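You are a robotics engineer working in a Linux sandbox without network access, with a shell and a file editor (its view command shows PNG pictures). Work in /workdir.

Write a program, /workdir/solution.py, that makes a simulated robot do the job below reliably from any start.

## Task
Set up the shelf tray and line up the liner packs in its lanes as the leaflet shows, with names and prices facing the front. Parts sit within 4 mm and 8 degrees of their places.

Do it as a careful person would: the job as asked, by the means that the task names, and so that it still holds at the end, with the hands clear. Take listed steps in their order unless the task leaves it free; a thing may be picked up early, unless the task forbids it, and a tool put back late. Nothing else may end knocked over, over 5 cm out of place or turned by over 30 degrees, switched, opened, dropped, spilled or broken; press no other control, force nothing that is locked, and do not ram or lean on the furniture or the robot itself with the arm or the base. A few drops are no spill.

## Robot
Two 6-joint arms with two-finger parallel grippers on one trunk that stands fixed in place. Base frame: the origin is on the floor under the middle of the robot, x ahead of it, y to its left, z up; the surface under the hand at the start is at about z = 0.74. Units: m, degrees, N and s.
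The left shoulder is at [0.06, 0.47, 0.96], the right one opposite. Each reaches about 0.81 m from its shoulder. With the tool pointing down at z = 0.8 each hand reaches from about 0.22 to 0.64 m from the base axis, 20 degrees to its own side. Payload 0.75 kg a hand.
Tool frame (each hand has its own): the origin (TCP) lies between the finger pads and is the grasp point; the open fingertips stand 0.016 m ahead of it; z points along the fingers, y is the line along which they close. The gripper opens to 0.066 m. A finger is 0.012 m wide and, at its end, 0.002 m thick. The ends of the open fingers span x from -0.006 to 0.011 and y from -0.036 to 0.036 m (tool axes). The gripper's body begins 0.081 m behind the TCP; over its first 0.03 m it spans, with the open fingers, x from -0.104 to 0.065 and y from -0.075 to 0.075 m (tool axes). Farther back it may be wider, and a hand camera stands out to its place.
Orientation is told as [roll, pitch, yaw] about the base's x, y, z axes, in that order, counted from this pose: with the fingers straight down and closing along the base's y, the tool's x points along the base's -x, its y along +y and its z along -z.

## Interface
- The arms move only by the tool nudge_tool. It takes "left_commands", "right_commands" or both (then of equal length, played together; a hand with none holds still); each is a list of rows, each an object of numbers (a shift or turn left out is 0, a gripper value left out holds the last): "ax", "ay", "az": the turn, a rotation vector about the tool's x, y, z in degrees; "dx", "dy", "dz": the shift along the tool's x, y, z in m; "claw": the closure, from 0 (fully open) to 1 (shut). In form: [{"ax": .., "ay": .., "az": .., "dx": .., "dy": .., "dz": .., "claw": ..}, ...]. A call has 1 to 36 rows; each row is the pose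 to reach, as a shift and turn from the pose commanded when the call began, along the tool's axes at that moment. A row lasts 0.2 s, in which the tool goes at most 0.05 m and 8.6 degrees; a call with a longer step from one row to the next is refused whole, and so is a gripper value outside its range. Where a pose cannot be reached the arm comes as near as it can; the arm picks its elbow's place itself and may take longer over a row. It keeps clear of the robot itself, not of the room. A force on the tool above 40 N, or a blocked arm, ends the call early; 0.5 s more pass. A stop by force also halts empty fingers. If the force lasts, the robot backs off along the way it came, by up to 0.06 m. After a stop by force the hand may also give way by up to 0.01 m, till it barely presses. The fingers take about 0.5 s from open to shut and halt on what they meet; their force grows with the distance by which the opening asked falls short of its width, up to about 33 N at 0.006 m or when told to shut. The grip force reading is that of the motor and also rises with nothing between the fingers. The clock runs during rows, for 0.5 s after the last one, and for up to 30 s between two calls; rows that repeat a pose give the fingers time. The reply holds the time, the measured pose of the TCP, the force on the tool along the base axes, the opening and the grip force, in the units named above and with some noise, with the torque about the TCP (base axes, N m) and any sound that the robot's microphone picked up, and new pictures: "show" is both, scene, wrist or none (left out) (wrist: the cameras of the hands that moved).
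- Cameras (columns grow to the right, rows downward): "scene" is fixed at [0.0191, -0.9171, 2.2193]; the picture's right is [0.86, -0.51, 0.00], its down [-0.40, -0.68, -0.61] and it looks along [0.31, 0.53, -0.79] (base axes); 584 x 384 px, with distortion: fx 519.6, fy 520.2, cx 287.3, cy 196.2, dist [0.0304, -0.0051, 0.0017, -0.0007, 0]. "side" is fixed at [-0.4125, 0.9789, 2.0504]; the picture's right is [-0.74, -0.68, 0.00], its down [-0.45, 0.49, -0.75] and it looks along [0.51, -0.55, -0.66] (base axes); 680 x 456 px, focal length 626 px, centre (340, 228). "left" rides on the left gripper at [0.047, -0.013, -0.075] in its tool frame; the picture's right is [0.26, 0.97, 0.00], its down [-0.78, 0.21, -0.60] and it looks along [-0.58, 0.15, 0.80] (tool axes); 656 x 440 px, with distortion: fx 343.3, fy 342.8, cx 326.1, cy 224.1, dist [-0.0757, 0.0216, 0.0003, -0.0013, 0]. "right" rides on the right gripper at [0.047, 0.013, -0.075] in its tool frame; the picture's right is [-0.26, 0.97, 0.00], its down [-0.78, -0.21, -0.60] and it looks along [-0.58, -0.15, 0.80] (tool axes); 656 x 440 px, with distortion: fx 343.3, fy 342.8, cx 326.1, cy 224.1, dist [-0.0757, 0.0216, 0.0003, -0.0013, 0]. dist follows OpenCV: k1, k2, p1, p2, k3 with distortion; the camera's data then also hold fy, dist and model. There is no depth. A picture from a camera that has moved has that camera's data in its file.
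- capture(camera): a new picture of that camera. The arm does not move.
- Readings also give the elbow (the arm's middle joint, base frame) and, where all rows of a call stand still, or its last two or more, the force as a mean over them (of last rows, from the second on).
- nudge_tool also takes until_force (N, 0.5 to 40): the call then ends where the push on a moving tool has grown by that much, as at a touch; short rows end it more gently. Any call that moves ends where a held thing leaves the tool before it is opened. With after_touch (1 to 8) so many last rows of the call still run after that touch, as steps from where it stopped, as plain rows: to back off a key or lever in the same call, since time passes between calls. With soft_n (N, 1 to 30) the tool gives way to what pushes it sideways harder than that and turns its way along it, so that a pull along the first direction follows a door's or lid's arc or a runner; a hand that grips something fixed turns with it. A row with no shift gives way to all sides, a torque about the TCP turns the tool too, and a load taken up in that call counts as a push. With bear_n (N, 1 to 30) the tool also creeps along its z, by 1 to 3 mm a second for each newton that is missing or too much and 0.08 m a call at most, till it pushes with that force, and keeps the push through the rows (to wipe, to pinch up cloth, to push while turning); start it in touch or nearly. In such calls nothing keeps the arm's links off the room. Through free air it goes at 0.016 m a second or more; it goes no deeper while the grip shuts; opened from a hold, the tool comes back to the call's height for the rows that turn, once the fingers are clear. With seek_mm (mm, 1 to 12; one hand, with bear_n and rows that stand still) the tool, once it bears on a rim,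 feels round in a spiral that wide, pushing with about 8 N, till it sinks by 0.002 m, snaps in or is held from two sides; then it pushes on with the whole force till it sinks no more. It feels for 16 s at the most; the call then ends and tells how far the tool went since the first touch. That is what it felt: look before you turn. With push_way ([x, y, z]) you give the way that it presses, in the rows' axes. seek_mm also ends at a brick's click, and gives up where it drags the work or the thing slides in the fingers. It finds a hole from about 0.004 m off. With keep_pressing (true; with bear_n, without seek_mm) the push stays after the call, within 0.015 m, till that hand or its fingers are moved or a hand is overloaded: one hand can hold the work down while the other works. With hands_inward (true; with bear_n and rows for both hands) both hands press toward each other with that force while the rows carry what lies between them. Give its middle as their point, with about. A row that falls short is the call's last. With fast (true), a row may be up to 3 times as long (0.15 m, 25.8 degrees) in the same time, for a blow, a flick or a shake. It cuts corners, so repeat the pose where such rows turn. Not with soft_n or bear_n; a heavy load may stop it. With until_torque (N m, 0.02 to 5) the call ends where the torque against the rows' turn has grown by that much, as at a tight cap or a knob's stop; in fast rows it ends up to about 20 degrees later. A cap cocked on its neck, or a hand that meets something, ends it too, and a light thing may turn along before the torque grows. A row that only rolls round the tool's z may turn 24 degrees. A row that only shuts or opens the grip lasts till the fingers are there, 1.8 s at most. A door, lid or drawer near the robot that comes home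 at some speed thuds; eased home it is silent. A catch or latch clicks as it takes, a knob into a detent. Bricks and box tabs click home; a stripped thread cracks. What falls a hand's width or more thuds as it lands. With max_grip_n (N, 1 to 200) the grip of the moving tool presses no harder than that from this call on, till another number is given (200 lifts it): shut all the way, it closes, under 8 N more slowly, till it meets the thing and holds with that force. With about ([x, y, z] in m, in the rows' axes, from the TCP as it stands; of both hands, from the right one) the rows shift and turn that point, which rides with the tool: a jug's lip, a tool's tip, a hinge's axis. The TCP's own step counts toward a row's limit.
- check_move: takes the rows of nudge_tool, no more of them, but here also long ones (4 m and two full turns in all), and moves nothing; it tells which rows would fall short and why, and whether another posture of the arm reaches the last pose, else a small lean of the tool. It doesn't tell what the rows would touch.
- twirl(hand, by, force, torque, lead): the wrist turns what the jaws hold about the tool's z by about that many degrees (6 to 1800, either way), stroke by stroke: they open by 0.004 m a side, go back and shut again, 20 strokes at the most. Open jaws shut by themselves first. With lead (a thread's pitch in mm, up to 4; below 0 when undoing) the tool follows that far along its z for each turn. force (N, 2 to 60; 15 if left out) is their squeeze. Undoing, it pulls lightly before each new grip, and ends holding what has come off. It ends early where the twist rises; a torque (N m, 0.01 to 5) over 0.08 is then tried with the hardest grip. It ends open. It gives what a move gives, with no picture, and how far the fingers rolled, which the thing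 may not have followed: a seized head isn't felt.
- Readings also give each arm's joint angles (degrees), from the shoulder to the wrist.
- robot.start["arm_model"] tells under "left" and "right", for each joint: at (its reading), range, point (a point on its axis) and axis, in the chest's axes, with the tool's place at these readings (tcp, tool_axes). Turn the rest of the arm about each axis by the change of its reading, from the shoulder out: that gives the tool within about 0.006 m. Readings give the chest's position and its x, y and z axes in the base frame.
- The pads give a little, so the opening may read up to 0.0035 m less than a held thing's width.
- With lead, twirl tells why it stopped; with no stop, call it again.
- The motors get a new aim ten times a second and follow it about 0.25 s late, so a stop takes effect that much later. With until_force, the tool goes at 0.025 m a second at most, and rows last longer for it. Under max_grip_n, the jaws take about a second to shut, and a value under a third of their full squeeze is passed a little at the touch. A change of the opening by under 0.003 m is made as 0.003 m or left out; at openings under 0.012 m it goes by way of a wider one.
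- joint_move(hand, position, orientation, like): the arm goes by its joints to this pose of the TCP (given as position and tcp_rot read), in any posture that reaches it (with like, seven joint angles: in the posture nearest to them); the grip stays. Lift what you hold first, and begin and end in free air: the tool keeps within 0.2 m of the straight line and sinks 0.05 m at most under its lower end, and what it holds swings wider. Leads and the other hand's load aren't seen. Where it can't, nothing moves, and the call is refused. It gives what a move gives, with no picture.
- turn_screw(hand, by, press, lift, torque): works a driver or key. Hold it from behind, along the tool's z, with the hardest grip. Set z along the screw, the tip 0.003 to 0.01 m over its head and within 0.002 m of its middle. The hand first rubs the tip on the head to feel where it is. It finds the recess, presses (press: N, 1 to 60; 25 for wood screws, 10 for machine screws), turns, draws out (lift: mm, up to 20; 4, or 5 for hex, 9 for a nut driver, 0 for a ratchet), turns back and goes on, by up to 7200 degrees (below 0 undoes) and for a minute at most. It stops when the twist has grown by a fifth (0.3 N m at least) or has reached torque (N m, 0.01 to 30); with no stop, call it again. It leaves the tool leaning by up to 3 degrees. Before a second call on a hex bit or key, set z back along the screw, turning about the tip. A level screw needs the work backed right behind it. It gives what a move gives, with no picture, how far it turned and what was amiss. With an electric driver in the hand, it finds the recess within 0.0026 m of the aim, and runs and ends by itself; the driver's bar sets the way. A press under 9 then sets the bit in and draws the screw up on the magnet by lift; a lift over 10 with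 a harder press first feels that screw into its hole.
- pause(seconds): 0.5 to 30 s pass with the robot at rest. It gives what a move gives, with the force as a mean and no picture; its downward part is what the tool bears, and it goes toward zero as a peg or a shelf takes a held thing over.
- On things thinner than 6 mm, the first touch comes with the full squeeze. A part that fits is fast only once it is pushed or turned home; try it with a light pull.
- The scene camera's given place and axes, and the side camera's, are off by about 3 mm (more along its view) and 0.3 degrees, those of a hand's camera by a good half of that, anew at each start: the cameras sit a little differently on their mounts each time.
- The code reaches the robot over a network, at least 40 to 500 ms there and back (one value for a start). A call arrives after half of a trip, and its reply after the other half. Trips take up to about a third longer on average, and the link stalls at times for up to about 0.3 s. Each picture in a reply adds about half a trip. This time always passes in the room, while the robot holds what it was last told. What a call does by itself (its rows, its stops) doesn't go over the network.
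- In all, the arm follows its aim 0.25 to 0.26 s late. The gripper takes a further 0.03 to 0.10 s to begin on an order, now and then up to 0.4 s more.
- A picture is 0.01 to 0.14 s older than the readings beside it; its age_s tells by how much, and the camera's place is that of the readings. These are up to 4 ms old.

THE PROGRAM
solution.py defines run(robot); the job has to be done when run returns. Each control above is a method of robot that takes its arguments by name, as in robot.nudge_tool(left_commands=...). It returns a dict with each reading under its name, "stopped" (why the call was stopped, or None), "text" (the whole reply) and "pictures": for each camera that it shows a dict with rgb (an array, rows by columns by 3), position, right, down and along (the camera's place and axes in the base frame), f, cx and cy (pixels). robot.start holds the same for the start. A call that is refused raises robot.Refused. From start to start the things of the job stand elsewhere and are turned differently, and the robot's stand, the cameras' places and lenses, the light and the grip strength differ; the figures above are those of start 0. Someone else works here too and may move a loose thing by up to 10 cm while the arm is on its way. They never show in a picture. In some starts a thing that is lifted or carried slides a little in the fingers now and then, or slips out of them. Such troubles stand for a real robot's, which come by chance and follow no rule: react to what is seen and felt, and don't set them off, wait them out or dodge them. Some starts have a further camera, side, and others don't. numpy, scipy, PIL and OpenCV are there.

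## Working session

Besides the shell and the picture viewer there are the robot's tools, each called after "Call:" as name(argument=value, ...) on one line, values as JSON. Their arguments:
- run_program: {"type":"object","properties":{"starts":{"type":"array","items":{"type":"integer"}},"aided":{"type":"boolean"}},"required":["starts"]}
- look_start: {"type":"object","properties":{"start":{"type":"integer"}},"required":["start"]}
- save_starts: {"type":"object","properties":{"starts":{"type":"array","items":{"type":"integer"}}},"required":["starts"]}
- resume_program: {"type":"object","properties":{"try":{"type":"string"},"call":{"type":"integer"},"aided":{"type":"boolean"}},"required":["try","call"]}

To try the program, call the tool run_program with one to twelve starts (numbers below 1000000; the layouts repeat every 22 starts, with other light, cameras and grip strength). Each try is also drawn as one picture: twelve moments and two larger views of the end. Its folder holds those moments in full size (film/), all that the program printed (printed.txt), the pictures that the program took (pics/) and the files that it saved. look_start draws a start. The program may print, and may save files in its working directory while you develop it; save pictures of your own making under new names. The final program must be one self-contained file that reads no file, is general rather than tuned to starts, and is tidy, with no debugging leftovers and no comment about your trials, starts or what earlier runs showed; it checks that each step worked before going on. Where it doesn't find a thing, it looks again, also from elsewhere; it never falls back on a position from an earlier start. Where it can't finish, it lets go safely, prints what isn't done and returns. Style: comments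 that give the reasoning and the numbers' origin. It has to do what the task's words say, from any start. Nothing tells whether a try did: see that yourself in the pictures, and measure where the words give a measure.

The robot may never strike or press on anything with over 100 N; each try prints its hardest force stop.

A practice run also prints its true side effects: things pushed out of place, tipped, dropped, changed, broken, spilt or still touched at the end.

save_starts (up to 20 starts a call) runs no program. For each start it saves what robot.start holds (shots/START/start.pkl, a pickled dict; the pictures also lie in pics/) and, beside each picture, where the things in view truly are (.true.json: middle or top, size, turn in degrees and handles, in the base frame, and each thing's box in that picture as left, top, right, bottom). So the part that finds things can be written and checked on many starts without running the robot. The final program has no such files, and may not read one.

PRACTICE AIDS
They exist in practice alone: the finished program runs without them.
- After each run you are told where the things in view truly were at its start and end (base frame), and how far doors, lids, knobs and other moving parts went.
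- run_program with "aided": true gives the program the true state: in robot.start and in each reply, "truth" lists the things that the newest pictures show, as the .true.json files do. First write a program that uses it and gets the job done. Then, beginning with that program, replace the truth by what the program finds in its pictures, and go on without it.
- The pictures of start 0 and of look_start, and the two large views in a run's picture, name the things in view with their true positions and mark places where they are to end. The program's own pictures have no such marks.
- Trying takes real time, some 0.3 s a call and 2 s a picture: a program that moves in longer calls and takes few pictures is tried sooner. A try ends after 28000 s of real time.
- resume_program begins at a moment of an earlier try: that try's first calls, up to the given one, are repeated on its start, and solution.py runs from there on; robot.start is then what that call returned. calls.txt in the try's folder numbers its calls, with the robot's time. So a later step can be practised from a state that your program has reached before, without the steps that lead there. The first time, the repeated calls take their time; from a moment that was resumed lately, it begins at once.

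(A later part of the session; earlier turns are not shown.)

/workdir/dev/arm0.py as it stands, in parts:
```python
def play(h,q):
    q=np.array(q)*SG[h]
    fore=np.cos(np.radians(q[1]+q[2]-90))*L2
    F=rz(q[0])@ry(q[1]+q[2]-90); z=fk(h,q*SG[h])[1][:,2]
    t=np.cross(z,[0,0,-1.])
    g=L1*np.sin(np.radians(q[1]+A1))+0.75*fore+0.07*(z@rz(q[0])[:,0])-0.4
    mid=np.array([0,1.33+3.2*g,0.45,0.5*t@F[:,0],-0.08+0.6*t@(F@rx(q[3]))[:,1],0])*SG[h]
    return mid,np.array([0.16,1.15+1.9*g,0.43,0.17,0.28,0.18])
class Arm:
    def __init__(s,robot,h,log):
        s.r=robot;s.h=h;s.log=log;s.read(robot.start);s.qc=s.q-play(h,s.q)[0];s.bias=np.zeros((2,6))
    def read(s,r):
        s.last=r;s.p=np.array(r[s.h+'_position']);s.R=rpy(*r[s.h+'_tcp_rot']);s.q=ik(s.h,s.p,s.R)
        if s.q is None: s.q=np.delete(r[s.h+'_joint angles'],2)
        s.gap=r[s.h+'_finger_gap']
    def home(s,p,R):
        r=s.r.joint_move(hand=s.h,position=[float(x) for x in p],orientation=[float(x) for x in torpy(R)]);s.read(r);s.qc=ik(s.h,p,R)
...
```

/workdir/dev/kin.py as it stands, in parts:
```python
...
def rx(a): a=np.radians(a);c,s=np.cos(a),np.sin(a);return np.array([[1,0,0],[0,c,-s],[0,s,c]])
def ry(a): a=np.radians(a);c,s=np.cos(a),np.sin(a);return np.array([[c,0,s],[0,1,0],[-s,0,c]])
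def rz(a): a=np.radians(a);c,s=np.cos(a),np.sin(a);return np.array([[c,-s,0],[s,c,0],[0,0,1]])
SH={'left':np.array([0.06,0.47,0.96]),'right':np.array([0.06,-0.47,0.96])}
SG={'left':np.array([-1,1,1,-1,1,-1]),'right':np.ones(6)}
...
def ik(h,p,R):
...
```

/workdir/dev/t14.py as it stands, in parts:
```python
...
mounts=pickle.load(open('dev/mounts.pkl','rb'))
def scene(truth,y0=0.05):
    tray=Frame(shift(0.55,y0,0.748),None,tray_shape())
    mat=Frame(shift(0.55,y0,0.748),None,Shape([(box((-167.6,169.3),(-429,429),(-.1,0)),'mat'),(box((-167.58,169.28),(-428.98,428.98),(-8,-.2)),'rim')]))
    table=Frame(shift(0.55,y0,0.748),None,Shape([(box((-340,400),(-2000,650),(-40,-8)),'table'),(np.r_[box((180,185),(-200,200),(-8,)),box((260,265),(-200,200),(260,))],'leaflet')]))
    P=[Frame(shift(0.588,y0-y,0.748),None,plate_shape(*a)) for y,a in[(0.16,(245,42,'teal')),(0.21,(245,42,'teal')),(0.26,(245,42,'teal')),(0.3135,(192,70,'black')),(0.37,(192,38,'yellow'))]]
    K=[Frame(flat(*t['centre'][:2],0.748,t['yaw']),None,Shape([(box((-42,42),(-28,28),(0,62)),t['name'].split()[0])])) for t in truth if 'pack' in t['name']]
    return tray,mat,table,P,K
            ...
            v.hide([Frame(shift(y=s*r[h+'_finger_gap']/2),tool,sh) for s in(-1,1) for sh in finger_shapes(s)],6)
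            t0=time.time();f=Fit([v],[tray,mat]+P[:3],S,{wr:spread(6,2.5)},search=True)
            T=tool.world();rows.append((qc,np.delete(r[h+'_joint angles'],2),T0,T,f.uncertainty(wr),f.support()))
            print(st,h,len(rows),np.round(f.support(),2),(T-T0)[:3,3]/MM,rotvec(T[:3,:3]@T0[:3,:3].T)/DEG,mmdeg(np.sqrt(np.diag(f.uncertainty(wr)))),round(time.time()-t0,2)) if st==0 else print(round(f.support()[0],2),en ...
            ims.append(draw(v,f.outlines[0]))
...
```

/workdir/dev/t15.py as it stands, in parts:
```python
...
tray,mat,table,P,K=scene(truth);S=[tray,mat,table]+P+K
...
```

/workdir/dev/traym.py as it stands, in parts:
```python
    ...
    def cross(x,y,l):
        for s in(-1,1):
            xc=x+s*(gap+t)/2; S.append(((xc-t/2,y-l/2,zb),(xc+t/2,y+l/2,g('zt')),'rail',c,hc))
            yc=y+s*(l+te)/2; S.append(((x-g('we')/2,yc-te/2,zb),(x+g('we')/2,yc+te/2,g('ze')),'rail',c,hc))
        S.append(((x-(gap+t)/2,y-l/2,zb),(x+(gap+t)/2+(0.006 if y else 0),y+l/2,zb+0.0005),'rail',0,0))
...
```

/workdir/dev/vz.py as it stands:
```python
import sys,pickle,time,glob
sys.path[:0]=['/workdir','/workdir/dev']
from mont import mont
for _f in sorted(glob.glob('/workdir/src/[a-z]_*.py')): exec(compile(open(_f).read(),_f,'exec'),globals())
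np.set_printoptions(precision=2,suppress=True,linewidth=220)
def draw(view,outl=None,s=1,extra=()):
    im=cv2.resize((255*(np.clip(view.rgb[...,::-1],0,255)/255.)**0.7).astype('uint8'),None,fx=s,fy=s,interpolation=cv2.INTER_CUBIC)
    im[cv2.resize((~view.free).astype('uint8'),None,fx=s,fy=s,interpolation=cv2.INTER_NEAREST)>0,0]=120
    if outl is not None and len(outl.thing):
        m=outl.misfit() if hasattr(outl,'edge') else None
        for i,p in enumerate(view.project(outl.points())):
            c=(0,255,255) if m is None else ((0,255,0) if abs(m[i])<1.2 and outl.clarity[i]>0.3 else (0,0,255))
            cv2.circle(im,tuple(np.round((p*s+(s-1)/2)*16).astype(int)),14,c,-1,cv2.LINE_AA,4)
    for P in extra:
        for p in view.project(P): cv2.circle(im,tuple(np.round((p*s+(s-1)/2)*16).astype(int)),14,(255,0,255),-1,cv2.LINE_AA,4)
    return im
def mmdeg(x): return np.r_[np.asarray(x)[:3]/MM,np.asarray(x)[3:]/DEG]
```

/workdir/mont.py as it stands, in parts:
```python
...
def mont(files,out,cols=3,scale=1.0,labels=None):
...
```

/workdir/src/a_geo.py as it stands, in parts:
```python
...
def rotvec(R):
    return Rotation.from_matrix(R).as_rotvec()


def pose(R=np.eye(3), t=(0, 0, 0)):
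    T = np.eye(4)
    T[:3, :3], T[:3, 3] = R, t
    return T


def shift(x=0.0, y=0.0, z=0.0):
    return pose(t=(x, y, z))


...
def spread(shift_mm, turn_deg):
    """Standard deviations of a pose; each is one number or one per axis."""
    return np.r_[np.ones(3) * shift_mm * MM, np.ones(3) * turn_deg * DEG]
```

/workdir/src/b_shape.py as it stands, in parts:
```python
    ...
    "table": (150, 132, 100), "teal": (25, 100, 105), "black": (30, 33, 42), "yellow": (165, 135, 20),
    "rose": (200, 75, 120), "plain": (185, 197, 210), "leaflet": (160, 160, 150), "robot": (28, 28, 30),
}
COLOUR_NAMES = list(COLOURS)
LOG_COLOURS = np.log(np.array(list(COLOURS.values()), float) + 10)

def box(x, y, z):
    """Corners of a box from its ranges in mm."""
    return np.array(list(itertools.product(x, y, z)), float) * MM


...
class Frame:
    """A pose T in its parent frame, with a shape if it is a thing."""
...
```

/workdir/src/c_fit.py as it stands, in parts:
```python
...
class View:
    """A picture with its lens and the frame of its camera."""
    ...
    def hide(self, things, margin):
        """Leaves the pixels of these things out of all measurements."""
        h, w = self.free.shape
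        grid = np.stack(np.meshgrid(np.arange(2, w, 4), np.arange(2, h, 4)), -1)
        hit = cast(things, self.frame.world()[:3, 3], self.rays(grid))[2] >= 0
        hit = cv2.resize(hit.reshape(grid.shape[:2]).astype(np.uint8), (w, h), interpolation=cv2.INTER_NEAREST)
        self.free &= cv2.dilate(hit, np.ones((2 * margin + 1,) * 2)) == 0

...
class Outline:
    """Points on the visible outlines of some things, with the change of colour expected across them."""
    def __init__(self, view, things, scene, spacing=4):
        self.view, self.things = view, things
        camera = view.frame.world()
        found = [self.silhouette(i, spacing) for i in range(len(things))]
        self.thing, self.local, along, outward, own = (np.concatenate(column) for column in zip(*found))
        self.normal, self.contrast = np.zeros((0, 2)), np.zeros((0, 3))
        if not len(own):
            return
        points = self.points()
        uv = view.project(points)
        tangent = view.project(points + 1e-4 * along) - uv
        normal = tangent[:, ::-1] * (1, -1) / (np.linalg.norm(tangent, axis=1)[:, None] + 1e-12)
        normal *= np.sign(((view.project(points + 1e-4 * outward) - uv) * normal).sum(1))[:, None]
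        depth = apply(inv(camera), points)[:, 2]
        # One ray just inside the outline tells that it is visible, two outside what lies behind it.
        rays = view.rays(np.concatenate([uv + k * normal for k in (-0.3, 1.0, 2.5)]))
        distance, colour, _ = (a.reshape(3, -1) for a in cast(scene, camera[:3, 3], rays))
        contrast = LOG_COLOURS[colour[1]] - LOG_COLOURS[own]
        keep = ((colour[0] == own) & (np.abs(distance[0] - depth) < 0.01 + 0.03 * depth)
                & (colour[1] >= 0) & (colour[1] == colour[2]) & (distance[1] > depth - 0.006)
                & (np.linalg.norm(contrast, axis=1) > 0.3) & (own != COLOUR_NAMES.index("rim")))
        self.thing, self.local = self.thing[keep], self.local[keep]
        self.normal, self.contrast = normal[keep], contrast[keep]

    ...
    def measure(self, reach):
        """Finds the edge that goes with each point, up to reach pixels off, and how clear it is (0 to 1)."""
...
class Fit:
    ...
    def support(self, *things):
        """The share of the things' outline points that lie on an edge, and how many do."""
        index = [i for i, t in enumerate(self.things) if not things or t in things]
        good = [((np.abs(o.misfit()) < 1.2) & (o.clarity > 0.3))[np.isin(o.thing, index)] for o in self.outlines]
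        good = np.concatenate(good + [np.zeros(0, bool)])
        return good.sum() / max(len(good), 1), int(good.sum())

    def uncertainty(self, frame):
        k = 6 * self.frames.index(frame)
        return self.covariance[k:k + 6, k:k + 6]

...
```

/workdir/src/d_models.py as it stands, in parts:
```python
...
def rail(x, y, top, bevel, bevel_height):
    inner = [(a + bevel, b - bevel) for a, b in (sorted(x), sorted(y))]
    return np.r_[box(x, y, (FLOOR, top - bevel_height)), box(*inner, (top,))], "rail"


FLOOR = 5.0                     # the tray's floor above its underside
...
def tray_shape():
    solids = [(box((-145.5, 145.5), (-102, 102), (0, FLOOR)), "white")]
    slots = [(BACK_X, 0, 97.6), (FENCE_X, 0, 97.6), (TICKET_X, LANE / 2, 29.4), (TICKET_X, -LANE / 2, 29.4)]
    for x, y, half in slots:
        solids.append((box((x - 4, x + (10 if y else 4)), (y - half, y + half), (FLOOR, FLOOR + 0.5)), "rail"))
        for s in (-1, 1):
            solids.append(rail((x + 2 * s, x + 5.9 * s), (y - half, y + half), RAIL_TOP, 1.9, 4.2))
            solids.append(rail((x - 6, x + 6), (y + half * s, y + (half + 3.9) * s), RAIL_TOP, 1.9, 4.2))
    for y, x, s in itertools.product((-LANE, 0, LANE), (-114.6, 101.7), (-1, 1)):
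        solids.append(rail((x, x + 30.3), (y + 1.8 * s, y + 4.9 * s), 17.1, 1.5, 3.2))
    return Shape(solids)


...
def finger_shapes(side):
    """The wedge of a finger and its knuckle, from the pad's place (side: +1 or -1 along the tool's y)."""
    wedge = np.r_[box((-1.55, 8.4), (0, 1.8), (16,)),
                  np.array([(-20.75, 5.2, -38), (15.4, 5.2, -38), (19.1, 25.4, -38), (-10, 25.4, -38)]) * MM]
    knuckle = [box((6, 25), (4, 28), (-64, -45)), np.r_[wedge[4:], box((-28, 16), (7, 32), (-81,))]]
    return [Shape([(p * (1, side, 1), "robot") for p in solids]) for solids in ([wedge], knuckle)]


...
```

View /workdir/start0/pics/000_scene.png

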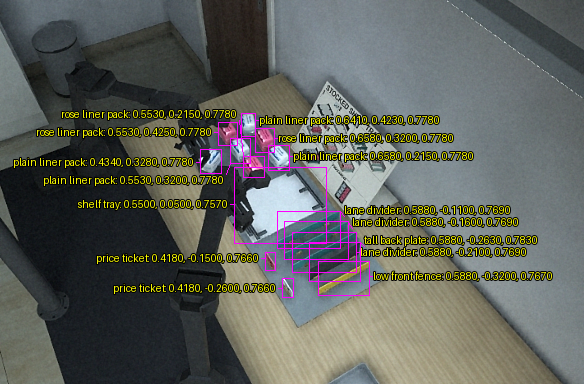

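View /workdir/v/c0left.png

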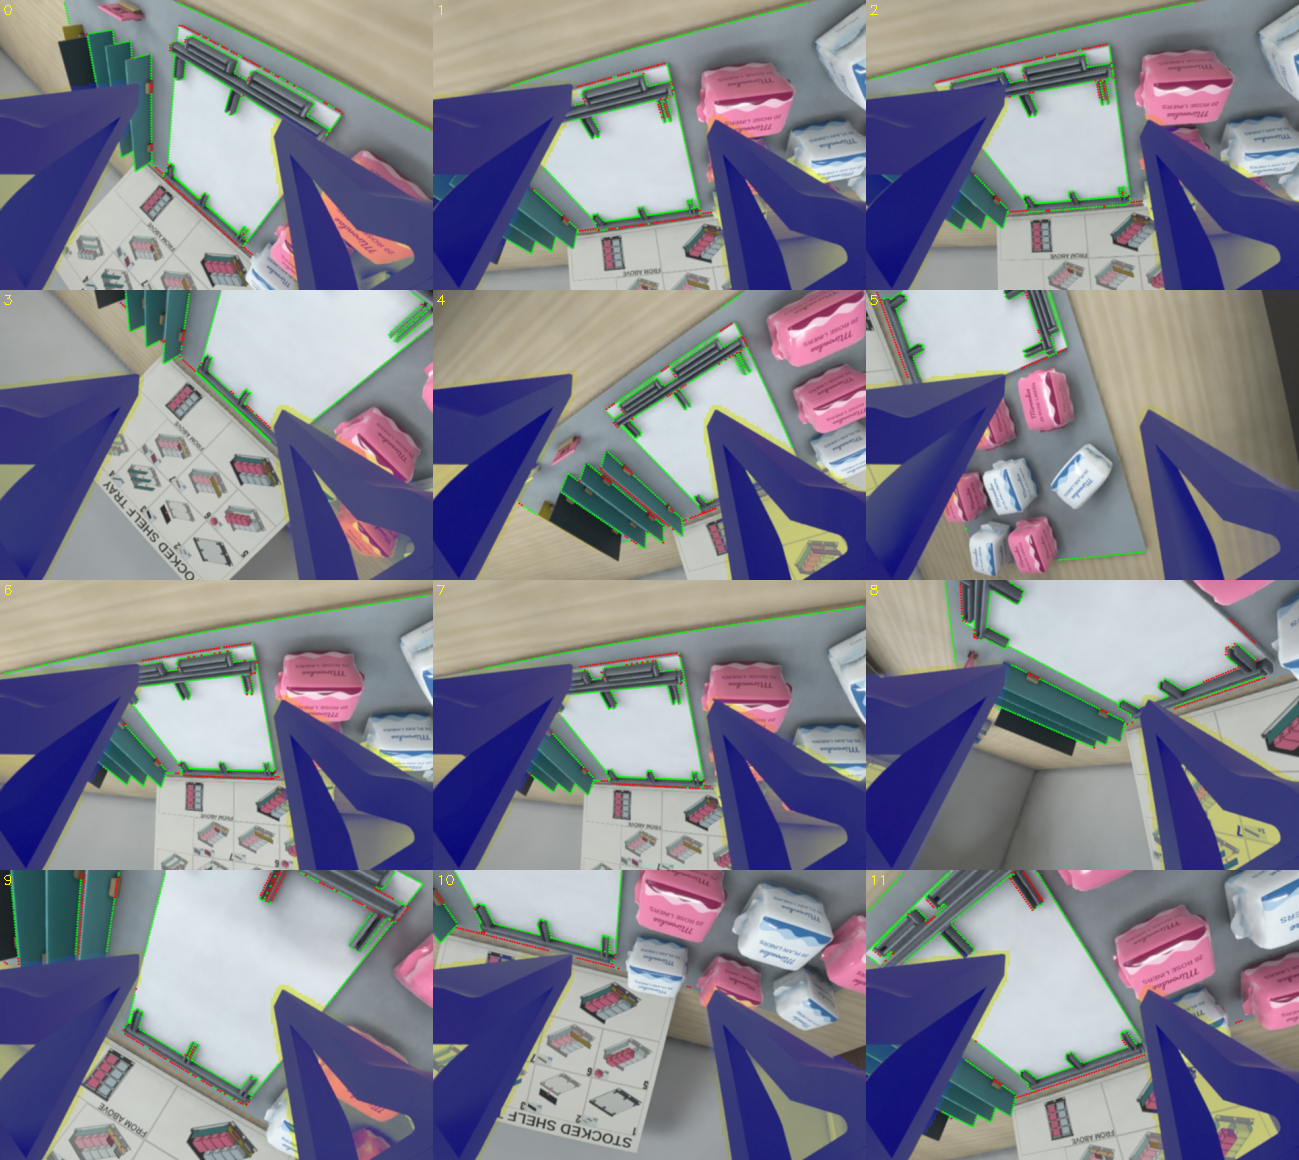

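```bash
cd /workdir && cat solution.py | sed -n 96,150p; ls runs/002_start0/pics runs/003_start0/pics | head -80; ls v; cat mont.py crop.py; cat dev/t15.py
```

```text
import pickle
CAM={'left':(np.array([0.047,-0.013,-0.075]),np.array([[0.26,0.97,0],[-0.78,0.21,-0.6],[-0.58,0.15,0.8]]).T),'right':(np.array([0.047,0.013,-0.075]),np.array([[-0.26,0.97,0],[-0.78,-0.21,-0.6],[-0.58,-0.15,0.8]]).T)}
def vis(h,p,R,P):
    q=((P-p)@R-CAM[h][0])@CAM[h][1]; u=q[:,0]/q[:,2]*343;v=q[:,1]/q[:,2]*343
    return (q[:,2]>0)&(abs(u)<320)&(abs(v)<210)&((v<-70)|(abs(u)<100+np.maximum(v,0)*0.3))
def run(robot):
    log=[];rs=np.random.RandomState(2)
    y0=0.05
    P=np.array([[0.55+x,y0+y,0.76] for x in(-.13,-.09,.11,.14) for y in(-.1,-.05,0,.05,.1)])
    A={h:Arm(robot,h,log) for h in('left','right')}
    def joint(a,q,**kw):
        n=int(np.abs(q-a.q).max()/5)+1
        return a.follow([a.q+(q-a.q)*(i+1)/n for i in range(n)],**kw)
    try:
        for h,o,sg in(('left','right',1),('right','left',-1)):
            A[o].home([0.3,-sg*0.5,1.05],rpy(0,0,0)); a=A[h]; a.home([0.4,sg*0.2,1.0],rpy(0,0,0))
            for k in range(22):
                while True:
                    p=np.array([rs.uniform(.33,.62),y0+sg*rs.uniform(-.08,.2),rs.uniform(.87,.98)]); R=tool(-sg*rs.uniform(-10,100),rs.uniform(0,45),rs.uniform(-100,100))
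                    q=ik(h,p,R)
                    if q is None or not(q[1]<64 and q[2]>43 and 20<q[4]<115 and abs(q[3])<80 and abs(q[5])<150): continue
                    if min(fk(h,a.q+(q-a.q)*u)[0][2] for u in np.linspace(0,1,9))<0.865: continue
                    if vis(h,p,R,P).sum()>=9: break
                joint(a,q,show='wrist',tag='cal')
                if k%4==1: joint(a,q+rs.choice([-1,1],6)*1.0,show='wrist',tag='cal')
        a,b=A['right'],A['left']
        a.home([0.3,-0.4,1.05],rpy(0,0,0))
        b.home([0.45,0.1,0.90],rpy(0,0,0))
        a.home([0.42,-0.08,0.93],rpy(0,0,80))
        a.line([0.43,-0.06,0.86],tool(90,15,90))
        for yaw in(0,-45,-90,60,90):
            b.line([0.45,0.1,0.88],rpy(0,0,yaw),claw=0.0)
            a.send([a.qc],show='wrist',tag='grip')
            if yaw in(-90,90):
                b.send([b.qc]*4,claw=1.0);a.send([a.qc],show='wrist',tag='grip')
        for c in(0,0.25,0.5,0.75,0.95):
            b.send([b.qc]*4,claw=c,show='wrist',tag='own')
    finally:
        pickle.dump(log,open('log.pkl','wb'))
runs/002_start0/pics:
000_left.json
000_left.png
000_right.json
000_right.png
000_scene.json
000_scene.png
000_side.json
000_side.png
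002_left.json
002_left.png
003_left.json
003_left.png
005_left.json
005_left.png
006_left.json
006_left.png
007_left.json
007_left.png
008_left.json
008_left.png
010_left.json
010_left.png
011_left.json
011_left.png
012_left.json
012_left.png
014_left.json
014_left.png
015_left.json
015_left.png
016_left.json
016_left.png
016_scene.json
016_scene.png
017_right.json
017_right.png
018_right.json
018_right.png
019_right.json
019_right.png
021_right.json
021_right.png
022_right.json
022_right.png
024_right.json
024_right.png

runs/003_start0/pics:
000_left.json
000_left.png
000_right.json
000_right.png
000_scene.json
000_scene.png
000_side.json
000_side.png
002_left.json
002_left.png
003_left.json
003_left.png
005_left.json
005_left.png
006_left.json
006_left.png
007_left.json
007_left.png
009_left.json
009_left.png
010_left.json
010_left.png
012_left.json
012_left.png
013_left.json
013_left.png
014_left.json
014_left.png
016_left.json
016_left.png
017_left.json
a.png
b.png
c0left.png
c0right.png
c5left.png
c5right.png
m.png
m2.png
import sys,cv2,numpy as np
def mont(files,out,cols=3,scale=1.0,labels=None):
    ims=[cv2.imread(f) if isinstance(f,str) else f for f in files]
    ims=[cv2.resize(i,None,fx=scale,fy=scale,interpolation=cv2.INTER_CUBIC if scale>1 else cv2.INTER_AREA) for i in ims]
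    H=max(i.shape[0] for i in ims);W=max(i.shape[1] for i in ims)
    rows=(len(ims)+cols-1)//cols
    o=np.zeros((rows*H,cols*W,3),np.uint8)
    for k,i in enumerate(ims):
        r,c=divmod(k,cols);o[r*H:r*H+i.shape[0],c*W:c*W+i.shape[1]]=i
        l=labels[k] if labels else (files[k][-28:] if isinstance(files[k],str) else str(k))
        cv2.putText(o,str(l),(c*W+3,r*H+14),0,0.45,(0,255,255),1)
    cv2.imwrite(out,o)
if __name__=='__main__':
    mont(sys.argv[4:],sys.argv[1],int(sys.argv[2]),float(sys.argv[3]))
import sys,cv2,numpy as np
def crop(f,x0,y0,x1,y1,s,g=0.55,grid=True):
    i=cv2.imread(f) if isinstance(f,str) else f
    i=(255*(i[y0:y1,x0:x1]/255.)**g).astype('uint8')
    i=cv2.resize(i,None,fx=s,fy=s,interpolation=cv2.INTER_CUBIC)
    if grid:
        for x in range((x0+9)//10*10,x1,10):
            X=int((x-x0+.5)*s); cv2.line(i,(X,0),(X,6),(0,255,255)); 
            if x%20==0: cv2.putText(i,str(x),(X-12,30),0,0.4,(0,255,255))
        for y in range((y0+9)//10*10,y1,10):
            Y=int((y-y0+.5)*s); cv2.line(i,(0,Y),(6,Y),(0,255,255)); cv2.putText(i,str(y),(8,Y+4),0,0.4,(0,255,255))
    return i
from t14 import *
C=pickle.load(open('dev/cal.pkl','rb'))
L=pickle.load(open(f'runs/007_start5/log.pkl','rb'))
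truth={tuple(t['centre']):t for l in L for t in l[3].get('truth',[])}.values()
tray,mat,table,P,K=scene(truth);S=[tray,mat,table]+P+K
ims=[]
for H,i,bx in(('right',5,(80,20,400,230)),('right',9,(20,80,340,290)),('left',13,(150,0,470,210)),('left',9,(150,0,470,210))):
    r=[r for t,h,qc,r in L if t=='cal' and h==H and h in r['pictures']][i]
    v=View(r['pictures'][H],Frame(C[5,H][i][3]@mounts[5,H]))
    f=Fit([v],[tray,mat],S,{v.frame:spread(3,1)})
    v.rgb=r['pictures'][H]['rgb']
    ims.append(draw(v,f.outlines[0],2)[2*bx[1]:2*bx[3],2*bx[0]:2*bx[2]])
mont(ims,'v/m.png',2,1)
```

```bash
cd /workdir && python3 - <<'E'
import re
s=open('src/d_models.py').read()
s=s.replace('''    solids = [(box((-145.5, 145.5), (-102, 102), (0, FLOOR)), "white")]
''','''    solids = [(box((-145.5, 145.5), (-102, 102), (FLOOR - 0.1, FLOOR)), "white"),
              (box((-145.48, 145.48), (-101.98, 101.98), (0, FLOOR - 0.2)), "shade")]
''')
s=s.replace('''        solids.append(rail((x, x + 30.3), (y + 1.8 * s, y + 4.9 * s), 17.1, 1.5, 3.2))
''','''        solids.append(rail((x, x + 30.3), (y + 1.8 * s, y + 4.9 * s), 17.1, 1.5, 3.2))
        solids.append((box((x, x + 30.3), (y, y + 2 * s), (FLOOR, FLOOR + 0.5)), "rail"))
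''')
open('src/d_models.py','w').write(s)
s=open('src/b_shape.py').read()
s=s.replace('''"robot": (28, 28, 30),
''','''"robot": (28, 28, 30),
    "shade": (115, 122, 132),
''')
open('src/b_shape.py','w').write(s)
s=open('src/c_fit.py').read()
s=s.replace('''& (own != COLOUR_NAMES.index("rim")))''','''& ~np.isin(own, UNSURE))''')
open('src/c_fit.py','w').write(s)
s=open('src/b_shape.py').read()
s=s.replace('''LOG_COLOURS =''','''UNSURE = [COLOUR_NAMES.index(c) for c in ("rim", "shade")]      # side faces, whose look depends on the light
LOG_COLOURS =''')
open('src/b_shape.py','w').write(s)
s=open('dev/t14.py').read()
s=s.replace("[tray,mat]+P[:3]","[tray,mat]")
s=s.replace("print(st,h,len(rows),np.round(f.support(),2),(T-T0)[:3,3]/MM,rotvec(T[:3,:3]@T0[:3,:3].T)/DEG,mmdeg(np.sqrt(np.diag(f.uncertainty(wr)))),round(time.time()-t0,2)) if st==0 else print","print")
open('dev/t14.py','w').write(s)
E
python3 dev/t14.py; python3 dev/t15.py
```

```text
0.86 0.86 0.92 0.9 0.88 0.79 0.9 0.89 0.74 0.83 0.63 0.82 0.81 0.84 0.94 0.75 0.93 0.93 0.81 0.73 0.68 0.76 0.74 0.7 0.7 0.94 0.63 0.63 0.49 0.75 0.74 0.9 0.89 0.79 0.72 0.83 0.69 0.76 0.63 0.69 0.65 0.77 0.77 0.74 0.67 0.55 0.8 0.49 0.56 0.72 0.6 0.84 0.68 0.85 0.86 0.84 0.85 0.86 0.85 0.83 0.89 0.78 0.89 0.94 0.71 0.73 0.53 0.78 0.78 0.79 0.95 0.72 0.96 0.97 0.81 0.79 0.67 0.8 0.77 0.73 0.7 0.93 0.57 0.56 0.48 0.74 0.72 0.89 0.87 0.86 0.84 0.83 0.8 0.88 0.71 0.72 0.68 0.75 0.7 0.79 0.62 0.58 0.79 0.57 0.69 0.7 0.72 0.87 0.68 0.91 0.78 0.84 
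```

View /workdir/v/m.png

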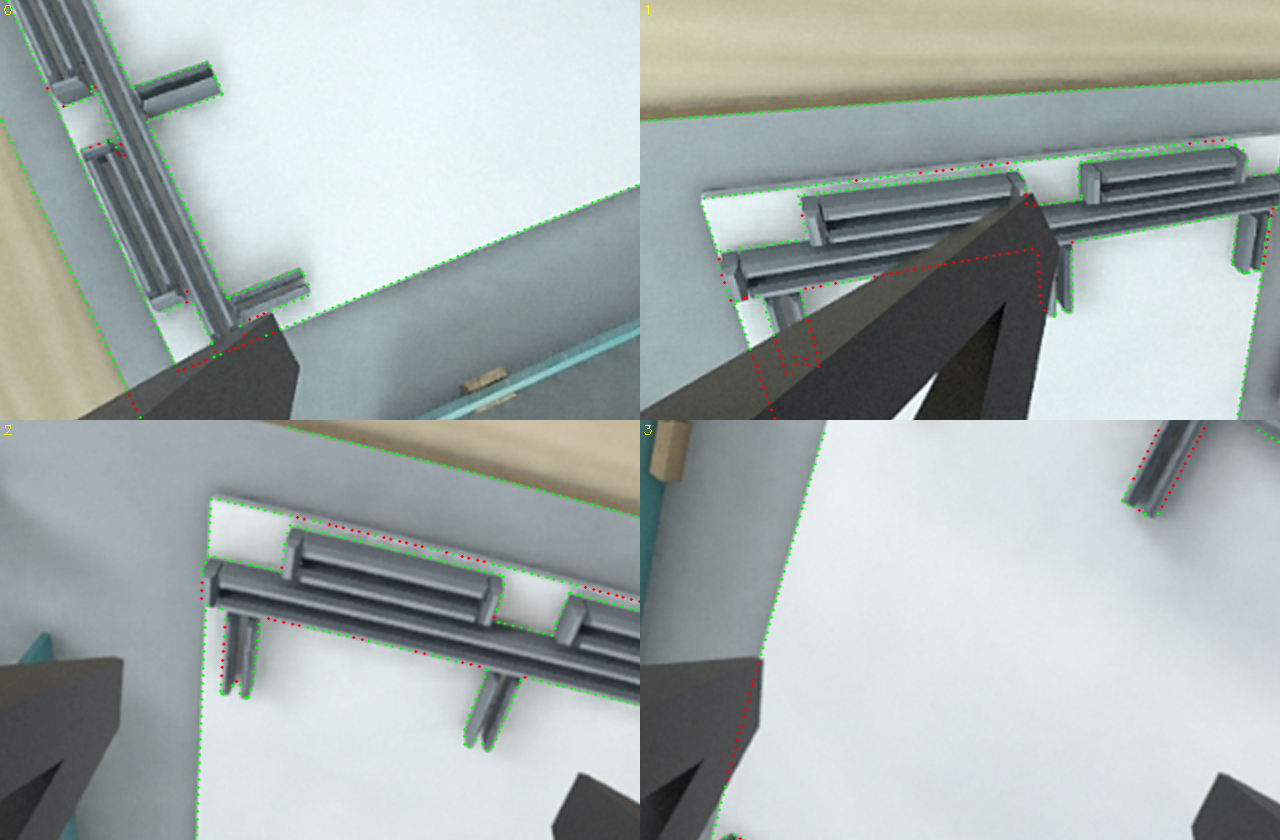

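```bash
cd /workdir && cat > dev/t16.py <<'E'
from vz import *
import kin
from scipy.optimize import least_squares
C=pickle.load(open('dev/cal.pkl','rb'))
def chain(h,q):
    q=np.array(q)*kin.SG[h]
    S=kin.SH[h];R1=kin.rz(q[0]);a=np.radians(q[1]+kin.A1)
    e=S+R1@[kin.L1*np.sin(a),0,kin.L1*np.cos(a)]
    F=R1@kin.ry(q[1]+q[2]-90);w=e+F[:,0]*kin.L2
    F4=F@kin.rx(q[3]);F5=F4@kin.ry(q[4]);R=F5@kin.rx(q[5])@kin.RF
    axes=np.array([Z,R1[:,1],R1[:,1],F[:,0],F4[:,1],F5[:,0]]);pts=np.array([S,S,e,w,w,w])
    return axes,pts,pose(R,w+R[:,2]*kin.L3)
def jac(h,q):
    ax,pt,T=chain(h,q)
    return np.r_[np.cross(ax,T[:3,3]-pt).T,ax.T],ax,pt,T
for key,rows in C.items():
    st,h=key
    print(key)
    D=[]
    for qc,q,T0,T,cov,sup in rows:
        q=kin.ik(h,T0[:3,3],T0[:3,:3])
        qt=kin.ik(h,T[:3,3],T[:3,:3])
        D.append(np.r_[q*kin.SG[h],(qt-q)*kin.SG[h],(q-qc)*kin.SG[h]])
    D=np.array(D)
    if st==0:print(np.round(D,1 if 0 else 2)[:14])
    print(D[:,6:12].mean(0),D[:,6:12].std(0))
E
python3 dev/t16.py
```

```text
(0, 'left')
[[-40.2   14.3  114.28 -50.8   28.24   1.87   0.92  -0.65   0.87  -2.75  -0.45   2.61   0.05   2.09  -0.33   0.97   0.46  -0.92]
 [-50.52  20.2   95.39   8.72  58.35 -24.57   0.71  -0.78   1.01  -2.09  -0.75   1.82   0.18   0.35   0.62  -0.29  -0.05   0.42]
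 [-49.66  19.07  94.66   7.73  57.14 -26.09   0.58  -0.7    0.9   -1.94  -0.67   1.63  -0.22   2.36   0.74   0.21   0.39  -0.02]
 [-41.97  15.82  99.71 -12.87  22.18 -41.34  -0.05  -0.88   1.67   0.56  -1.98  -0.41  -0.07   2.26  -0.23  -0.08   0.8    0.01]
 [-53.73  27.53  69.37   0.46  82.02  -3.09   0.75  -0.71   0.89  -2.3   -0.62   1.99   0.1    0.24   1.06  -0.13  -0.44  -0.25]
 [-26.11  -7.11 118.8  -26.42  53.77 -66.02   1.19  -0.82   1.4   -2.84  -1.1    2.94  -0.09   1.59  -0.12   0.24   0.3    0.25]
 [-49.29   6.87 112.78   2.44  41.64 -20.88   0.82  -0.73   0.86  -2.31  -0.66   2.09   0.12   0.18   0.78   0.04   0.46  -0.3 ]
 [-48.34   7.8  113.89   1.05  40.57 -19.45   0.88  -0.74   0.85  -2.34  -0.66   2.13  -0.14   0.14  -0.2   -0.03   0.38   0.13]
 [-23.83  34.45  79.53 -38.62  55.38  68.95   1.2   -0.25   0.14  -2.38   0.29   2.33   0.02   0.39   0.87   0.18  -0.19   0.07]
 [-37.45  46.64  49.81 -15.81  72.62 -42.33   0.35   0.3   -1.15  -1.24   0.69   0.91   0.09   0.56   0.49  -0.02   0.08  -0.07]
 [-35.52  19.83  90.65  15.84  46.41 -41.81   0.65  -0.71   0.74  -1.89  -0.4    1.45  -0.22   2.38  -0.19  -0.05   0.5   -0.2 ]
 [-36.16  34.59  70.39   2.27  70.64   8.28   0.92  -0.78   1.    -2.32  -0.65   2.15   0.1    0.34   0.93   0.02  -0.27  -0.21]
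 [-35.18  33.83  71.13   3.38  69.79   9.53   0.73  -0.57   0.35  -1.93  -0.05   1.91  -0.17   2.74  -0.16   0.01   0.37   0.01]
 [-58.6   41.64  57.62   9.38  71.86 -54.93   0.56  -0.65   1.1   -1.88  -0.9    1.56   0.23   0.09   1.39  -0.26  -0.37   0.4 ]]
[ 0.72 -0.61  0.72 -1.96 -0.55  1.77] [0.32 0.38 0.75 0.65 0.59 0.66]
(0, 'right')
[[ 50.26  45.1   65.71 -36.72  37.61  61.85   0.49   0.08  -1.72   2.69   0.22  -6.93  -0.08   0.43   0.56   0.7    0.54  -0.69]
 [ 57.85  39.27  59.57  -8.87  69.7  117.88   1.56  -0.56   1.18  -2.94  -2.25  -1.98  -0.14   2.89   0.75   0.06  -0.16  -0.29]
 [ 58.84  38.15  60.43 -10.11  68.58 118.9    1.58  -0.45   0.99  -2.91  -2.13  -1.99  -0.17   2.79  -0.06   0.29   0.33  -0.26]
 [ 59.06  45.6   56.61   8.52  41.62  89.45   1.41  -1.11   2.33  -2.97  -3.54  -2.29  -0.15   0.33   0.99   0.     0.12   0.28]
 [ 65.12  40.54  51.46 -19.19  68.29  54.88   1.54  -0.07   0.42  -2.92  -1.79  -2.19  -0.13   2.94   0.44   0.25   0.04   0.46]
 [ 40.62  21.05  88.12   8.    34.76 128.76   1.23  -1.17   2.04  -2.79  -3.08  -2.35   0.22   2.47   0.21  -0.37  -0.04  -0.04]
 [ 56.34  19.4   96.31 -19.27  43.58  93.22   0.53  -0.8    1.58  -1.2   -3.19  -3.6   -0.1    2.48  -0.24   0.26   0.18   0.06]
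 [ 57.29  18.23  95.78 -20.26  44.22  92.37   1.73  -0.32   1.27  -3.83  -2.56  -1.02  -0.12   2.39   0.73   0.26  -0.1    0.14]
 [ 28.96  49.77  49.41  24.52  71.98 -24.98   1.15  -0.81   0.98  -2.95  -1.75  -2.76   0.12   0.36   0.88  -0.27  -0.32   0.09]
 [ 52.61  31.93  76.43  27.71  51.9   14.11   1.5   -0.7    1.44  -2.69  -3.01  -2.46  -0.05   2.73  -0.13  -0.44   0.45   0.18]
 [ 46.36  21.91  95.8  -47.46  33.79 -19.54   0.24   0.04  -0.32  -0.31  -2.43  -5.99   0.1    2.6   -0.25   0.68   0.35  -0.13]
 [ 40.61  38.37  62.95  20.4   49.12 113.17   0.97  -1.39   2.8   -1.61  -3.63  -3.55   0.09   0.54   0.49  -0.23   0.31  -0.36]
 [ 39.67  38.93  64.76  19.15  47.54 114.4    1.05  -1.17   2.27  -1.88  -3.3   -3.08   0.13   0.22   0.3   -0.02   0.09  -0.22]
 [ 48.49  32.93  71.07  39.74  48.1   46.12   1.78  -0.84   1.74  -3.01  -3.55  -2.37  -0.22   2.96  -0.12  -0.24   0.15   0.21]]
[ 1.18 -0.87  1.58 -2.29 -2.77 -2.72] [0.52 0.55 1.21 1.36 1.11 1.33]
(5, 'left')
[ 0.68 -0.27  0.33 -1.49  0.33 -1.57] [0.45 0.51 1.11 0.9  0.9  1.15]
(5, 'right')
[-0.   -0.47  0.94  0.45 -0.99  1.02] [0.35 0.9  2.01 0.9  1.7  1.07]
```

```bash
cd /workdir && cat > dev/t16.py <<'E'
from vz import *
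import kin
C=pickle.load(open('dev/cal.pkl','rb'))
def chain(h,q):
    q=np.array(q)*kin.SG[h]
    S=kin.SH[h];R1=kin.rz(q[0]);a=np.radians(q[1]+kin.A1)
    e=S+R1@[kin.L1*np.sin(a),0,kin.L1*np.cos(a)]
    F=R1@kin.ry(q[1]+q[2]-90);w=e+F[:,0]*kin.L2
    F4=F@kin.rx(q[3]);F5=F4@kin.ry(q[4]);R=F5@kin.rx(q[5])@kin.RF
    axes=np.array([Z,R1[:,1],R1[:,1],F[:,0],F4[:,1],F5[:,0]]);pts=np.array([S,S,e,w,w,w])
    return axes,pts,pose(R,w+R[:,2]*kin.L3)
def design(h,q,qc,terms):
    ax,pt,T=chain(h,q);p=T[:3,3]-0.1*T[:3,2]
    J=np.r_[np.cross(ax,p-pt).T,ax.T]
    ms=[((pt[1]+pt[2])/2,1.0,1),((pt[2]+pt[3])/2,1.0,2),(T[:3,3]-0.11*T[:3,2],0.9,5)]
    tau=np.array([sum(np.cross(c-pt[j],-Z*m*9.81)@ax[j] for c,m,l in ms if l>=j) for j in range(6)])
    mid,half=kin_play(h,q)
    s=np.clip(-((q-qc)-mid)*kin.SG[h]/half,-1,1)
    cols={'off':(J*DEG,3),'base':(np.r_[np.eye(3),np.zeros((3,3))]*MM,3),'baser':(np.r_[np.cross(np.eye(3),p-pt[0]).T,np.eye(3)][:,:2]*DEG,.3),
      'flex':((J*tau*DEG)[:,1:5],0.5),'back':(J*s*DEG,.3),'gain':(J*((q*kin.SG[h]-[45*(1 if h=='right' else -1),30,75,0,55,0])/57)*DEG,1),
      'tool':(np.r_[T[:3,:3],np.zeros((3,3))]*MM,2),'toolr':(np.r_[np.zeros((3,2)),T[:3,:2]]*DEG,.5),
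      'len':(np.r_[np.c_[pt[2]-pt[1],pt[3]-pt[2]]/0.3,np.zeros((3,2))]*MM,2),
      'sgn':((J*np.tanh(tau/0.1)*DEG)[:,3:5],.5)}
    return np.concatenate([cols[t][0] for t in terms],1),np.concatenate([[cols[t][1]]*cols[t][0].shape[1] for t in terms])
exec(open('dev/arm0.py').read().split('class Arm')[0].replace('def play','def kin_play'),kin.__dict__);kin_play=kin.kin_play
def run(key,terms,verbose=False):
    st,h=key;A=[];y=[];S=[]
    for qc,q,T0,T,cov,sup in C[key]:
        q=kin.ik(h,T0[:3,3],T0[:3,:3])
        a,sig=design(h,q,qc,terms);A.append(a)
        W0,W=T0@shift(z=-.1),T@shift(z=-.1)
        y.append(np.r_[W[:3,3]-W0[:3,3],rotvec(T[:3,:3]@T0[:3,:3].T)])
        B=np.kron(np.eye(2),T[:3,:3]);S.append(B@cov@B.T+np.diag(spread(.3,.08)**2))
    A,y,S=map(np.array,(A,y,S));Wi=np.linalg.inv(S);w=np.ones(len(y))
    for it in range(8):
        H=np.diag(sig**-2.)+np.einsum('n,nia,nij,njb->ab',w,A,Wi,A);x=np.linalg.solve(H,np.einsum('n,nia,nij,nj->a',w,A,Wi,y))
        r=y-A@x;m=np.einsum('ni,nij,nj->n',r,Wi,r);w=1/(1+m/15)
    print(key,terms,'med chi2',np.median(m).round(1),'med|r|',mmdeg(np.median(abs(r),0)))
    if verbose:
        print('   x',x);print('   m',m.round(0))
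    return r,m
if __name__=='__main__':
  for key in C:
    run(key,['off','base'],True)
    for t in['baser','flex','back','gain','tool','toolr','len','sgn']: run(key,['off','base',t])
    run(key,['off','base','baser','flex','back','gain','tool','toolr','len','sgn'],True)
E
python3 dev/t16.py
```

```text
(0, 'left') ['off', 'base'] med chi2 9.5 med|r| [0.76 1.12 0.74 0.13 0.15 0.07]
   x [ 0.75 -0.41  0.41 -2.2  -0.6   1.91 -1.18  1.86 -0.1 ]
   m [ 3.  1.  6. 58.  4. 31.  0.  1. 28. 54.  2.  3. 16. 11. 27. 16. 10.  6.  6.  2. 10. 55. 59. 15. 54. 24.  5.  5.]
(0, 'left') ['off', 'base', 'baser'] med chi2 9.2 med|r| [0.7  0.97 0.53 0.13 0.15 0.06]
(0, 'left') ['off', 'base', 'flex'] med chi2 7.9 med|r| [0.8  1.07 0.69 0.15 0.15 0.07]
(0, 'left') ['off', 'base', 'back'] med chi2 10.0 med|r| [0.76 1.12 0.78 0.13 0.16 0.06]
(0, 'left') ['off', 'base', 'gain'] med chi2 8.8 med|r| [0.71 0.91 0.69 0.13 0.13 0.06]
(0, 'left') ['off', 'base', 'tool'] med chi2 9.3 med|r| [0.73 0.84 0.69 0.14 0.14 0.06]
(0, 'left') ['off', 'base', 'toolr'] med chi2 8.9 med|r| [0.77 1.11 0.77 0.13 0.14 0.06]
(0, 'left') ['off', 'base', 'len'] med chi2 8.0 med|r| [0.8  0.75 0.6  0.14 0.15 0.06]
(0, 'left') ['off', 'base', 'sgn'] med chi2 9.8 med|r| [0.76 1.12 0.76 0.14 0.17 0.07]
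(0, 'left') ['off', 'base', 'baser', 'flex', 'back', 'gain', 'tool', 'toolr', 'len', 'sgn'] med chi2 4.9 med|r| [0.62 0.66 0.49 0.09 0.12 0.05]
   x [ 0.65  0.6  -0.17 -2.33 -0.27  1.85  0.38  1.89 -1.97  0.09 -0.26 -0.14  0.23  0.14 -0.48 -0.01  0.    0.01 -0.01  0.    0.01  0.25  1.   -0.04 -0.07 -0.17 -0.    0.9   0.03 -1.09  0.13 -0.16  0.59  1.6  -0.08  0.02]
   m [ 2.  1.  2. 43.  2. 42.  3.  5.  5. 37.  2.  2. 11.  4. 14. 13.  3.  2.  5.  2. 16. 20. 24. 18. 21. 26.  0.  1.]
(0, 'right') ['off', 'base'] med chi2 21.7 med|r| [1.21 1.15 0.73 0.21 0.17 0.06]
   x [ 0.65 -0.24  0.28 -2.44 -2.   -3.13 -6.92  1.52 -1.52]
   m [112.  16.  18.  12.  27.  11.  63.  13.  49.   2.  39.  20.  22.  24.  30.  43.  44. 205.   2. 344. 164.   6.   7.  18.  55.   1.  12.  22.]
(0, 'right') ['off', 'base', 'baser'] med chi2 20.0 med|r| [1.03 1.23 0.67 0.2  0.15 0.05]
(0, 'right') ['off', 'base', 'flex'] med chi2 20.9 med|r| [1.14 1.15 0.78 0.19 0.17 0.06]
(0, 'right') ['off', 'base', 'back'] med chi2 17.2 med|r| [0.91 1.18 0.85 0.22 0.17 0.08]
(0, 'right') ['off', 'base', 'gain'] med chi2 19.5 med|r| [1.11 1.09 0.93 0.22 0.16 0.07]
(0, 'right') ['off', 'base', 'tool'] med chi2 21.9 med|r| [1.16 1.14 0.71 0.21 0.17 0.06]
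(0, 'right') ['off', 'base', 'toolr'] med chi2 20.5 med|r| [1.2  1.12 0.78 0.21 0.17 0.06]
(0, 'right') ['off', 'base', 'len'] med chi2 21.5 med|r| [1.09 1.16 0.94 0.21 0.18 0.06]
(0, 'right') ['off', 'base', 'sgn'] med chi2 21.6 med|r| [1.16 1.16 0.7  0.21 0.18 0.05]
(0, 'right') ['off', 'base', 'baser', 'flex', 'back', 'gain', 'tool', 'toolr', 'len', 'sgn'] med chi2 13.7 med|r| [0.85 1.11 0.88 0.16 0.15 0.09]
   x [ 0.72 -0.16  0.87 -2.31 -2.09 -3.08 -5.64  1.64 -2.59  0.15 -0.41 -0.01 -0.04  0.31 -0.17  0.06  0.    0.01  0.03  0.01  0.05  0.11  0.15 -0.12  0.03 -0.04  0.04 -0.26  0.12 -0.05  0.04  0.07 -0.12  0.94 -0.05  0.12]
   m [118.   8.   9.  11.   9.   9.  68.  10.  40.   2.  38.  14.  10.  14.  40.  47.  51. 183.   2. 338. 151.   1.   3.  16.  70.   2.   7.  28.]
(5, 'left') ['off', 'base'] med chi2 7.5 med|r| [1.06 1.06 0.7  0.19 0.14 0.07]
   x [ 0.68 -0.35  0.23 -1.88  0.42 -1.31  0.6   1.54 -1.02]
   m [  1.   2.   5.  71.  43. 108.   3.   2.  22.   8.   2.   4.  10.  20.  46.   2.   6.   4.   7.  83.   4.  50.  61.  27.  53.  24.   5.   8.]
(5, 'left') ['off', 'base', 'baser'] med chi2 6.1 med|r| [0.84 0.85 0.39 0.14 0.16 0.08]
(5, 'left') ['off', 'base', 'flex'] med chi2 7.6 med|r| [0.96 0.96 0.66 0.21 0.13 0.06]
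(5, 'left') ['off', 'base', 'back'] med chi2 7.8 med|r| [1.01 1.08 0.75 0.19 0.14 0.06]
(5, 'left') ['off', 'base', 'gain'] med chi2 7.9 med|r| [0.85 0.73 0.74 0.19 0.11 0.05]
(5, 'left') ['off', 'base', 'tool'] med chi2 8.1 med|r| [0.97 0.9  0.72 0.18 0.14 0.07]
(5, 'left') ['off', 'base', 'toolr'] med chi2 7.1 med|r| [1.08 1.05 0.7  0.18 0.15 0.07]
(5, 'left') ['off', 'base', 'len'] med chi2 8.5 med|r| [0.95 0.67 0.78 0.17 0.14 0.07]
(5, 'left') ['off', 'base', 'sgn'] med chi2 7.3 med|r| [0.99 1.06 0.7  0.19 0.14 0.06]
(5, 'left') ['off', 'base', 'baser', 'flex', 'back', 'gain', 'tool', 'toolr', 'len', 'sgn'] med chi2 5.2 med|r| [0.6  0.68 0.45 0.14 0.13 0.07]
   x [ 0.57  0.93 -0.51 -2.08  0.69 -1.39  1.31  2.34 -2.2   0.09 -0.39 -0.13  0.19  0.12 -0.33 -0.01  0.    0.01 -0.    0.    0.03  0.24  0.95  0.07 -0.07 -0.07 -0.02  0.39 -0.1  -0.26  0.05 -0.1   0.9   0.76 -0.08  0.01]
   m [  1.   1.   3.  52.  29. 119.   4.   2.   9.   3.   1.   3.   7.   2.  21.   6.   5.   2.   5.  76.  11.  21.  26.  27.  26.  20.   1.   1.]
(5, 'right') ['off', 'base'] med chi2 12.6 med|r| [0.94 0.74 1.02 0.14 0.18 0.07]
   x [-0.15 -0.3   0.02  0.38 -0.44  0.99 -2.98 -1.1  -2.95]
   m [  51.    9.   12.   17.    5.    5.   10.    8.   40.    2.    8.   16.    4.   18.   13.   11.    4. 1317.    2.  187.   38.   58.   34.   15.   90.    4.   10.   13.]
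(5, 'right') ['off', 'base', 'baser'] med chi2 10.8 med|r| [0.8  0.68 0.83 0.15 0.17 0.05]
(5, 'right') ['off', 'base', 'flex'] med chi2 12.8 med|r| [0.98 0.89 1.02 0.15 0.19 0.06]
(5, 'right') ['off', 'base', 'back'] med chi2 13.3 med|r| [0.96 0.73 0.98 0.14 0.17 0.06]
(5, 'right') ['off', 'base', 'gain'] med chi2 10.7 med|r| [1.02 0.72 0.93 0.14 0.2  0.06]
(5, 'right') ['off', 'base', 'tool'] med chi2 11.2 med|r| [0.85 0.78 1.01 0.13 0.17 0.06]
(5, 'right') ['off', 'base', 'toolr'] med chi2 12.3 med|r| [0.94 0.74 1.03 0.15 0.19 0.07]
(5, 'right') ['off', 'base', 'len'] med chi2 12.1 med|r| [1.01 0.78 0.99 0.14 0.2  0.07]
(5, 'right') ['off', 'base', 'sgn'] med chi2 12.7 med|r| [0.93 0.76 1.05 0.14 0.18 0.06]
(5, 'right') ['off', 'base', 'baser', 'flex', 'back', 'gain', 'tool', 'toolr', 'len', 'sgn'] med chi2 7.8 med|r| [0.83 0.79 1.37 0.13 0.17 0.06]
   x [-0.08  0.67  0.75  0.48 -0.54  1.05 -1.45 -0.89 -2.71  0.3  -0.5  -0.09 -0.07 -0.01  0.08  0.02  0.01 -0.02  0.04  0.01  0.02  0.32  0.59 -0.11  0.04 -0.01  0.01  0.08 -0.37  0.46 -0.08 -0.05 -1.1   1.65  0.07  0.14]
   m [  45.    2.    2.    8.    5.    6.    5.    4.   31.    2.    7.   20.    2.   11.    6.   24.    2. 1247.    6.  184.   30.   28.   11.   16.   82.    8.    7.    8.]
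```

```bash
cd /workdir && cat > dev/t17.py <<'E'
from t14 import *
from t16 import run,C
ims=[]
st=5
L=pickle.load(open(f'runs/007_start{st}/log.pkl','rb'))
truth={tuple(t['centre']):t for l in L for t in l[3].get('truth',[])}.values()
tray,mat,table,P,K=scene(truth);S=[tray,mat,table]+P+K
for H,idx in(('right',(0,17,19)),('left',(3,5,19))):
  res,m=run((st,H),['off','base','baser'])
  for i in idx:
    r=[r for t,h,qc,r in L if t=='cal' and h==H and h in r['pictures']][i]
    T=C[st,H][i][3];tool=Frame(T)
    v=View(r['pictures'][H],Frame(mounts[st,H],tool))
    v.hide([Frame(shift(y=s*r[H+'_finger_gap']/2),tool,sh) for s in(-1,1) for sh in finger_shapes(s)],6)
    o=Outline(v,[tray,mat],S);o.measure(3)
    print(mmdeg(res[i]))
    ims.append(draw(v,o,1))
mont(ims,'v/m.png',2,1)
E
python3 dev/t17.py
```

```text
(5, 'right') ['off', 'base', 'baser'] med chi2 10.8 med|r| [0.8  0.68 0.83 0.15 0.17 0.05]
[ 1.55 -3.98 -4.04  1.01  0.04  0.05]
[11.79  3.93  5.88 -0.94  2.97 -0.  ]
[-6.53  4.3   3.75 -0.74  0.81 -0.12]
(5, 'left') ['off', 'base', 'baser'] med chi2 6.1 med|r| [0.84 0.85 0.39 0.14 0.16 0.08]
[-4.83 -0.82 -3.33  0.08 -1.08 -0.1 ]
[-2.97  4.4  -2.1  -0.81 -0.19  0.38]
[-12.94  -4.44  -4.31   0.61  -2.53   1.18]
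```

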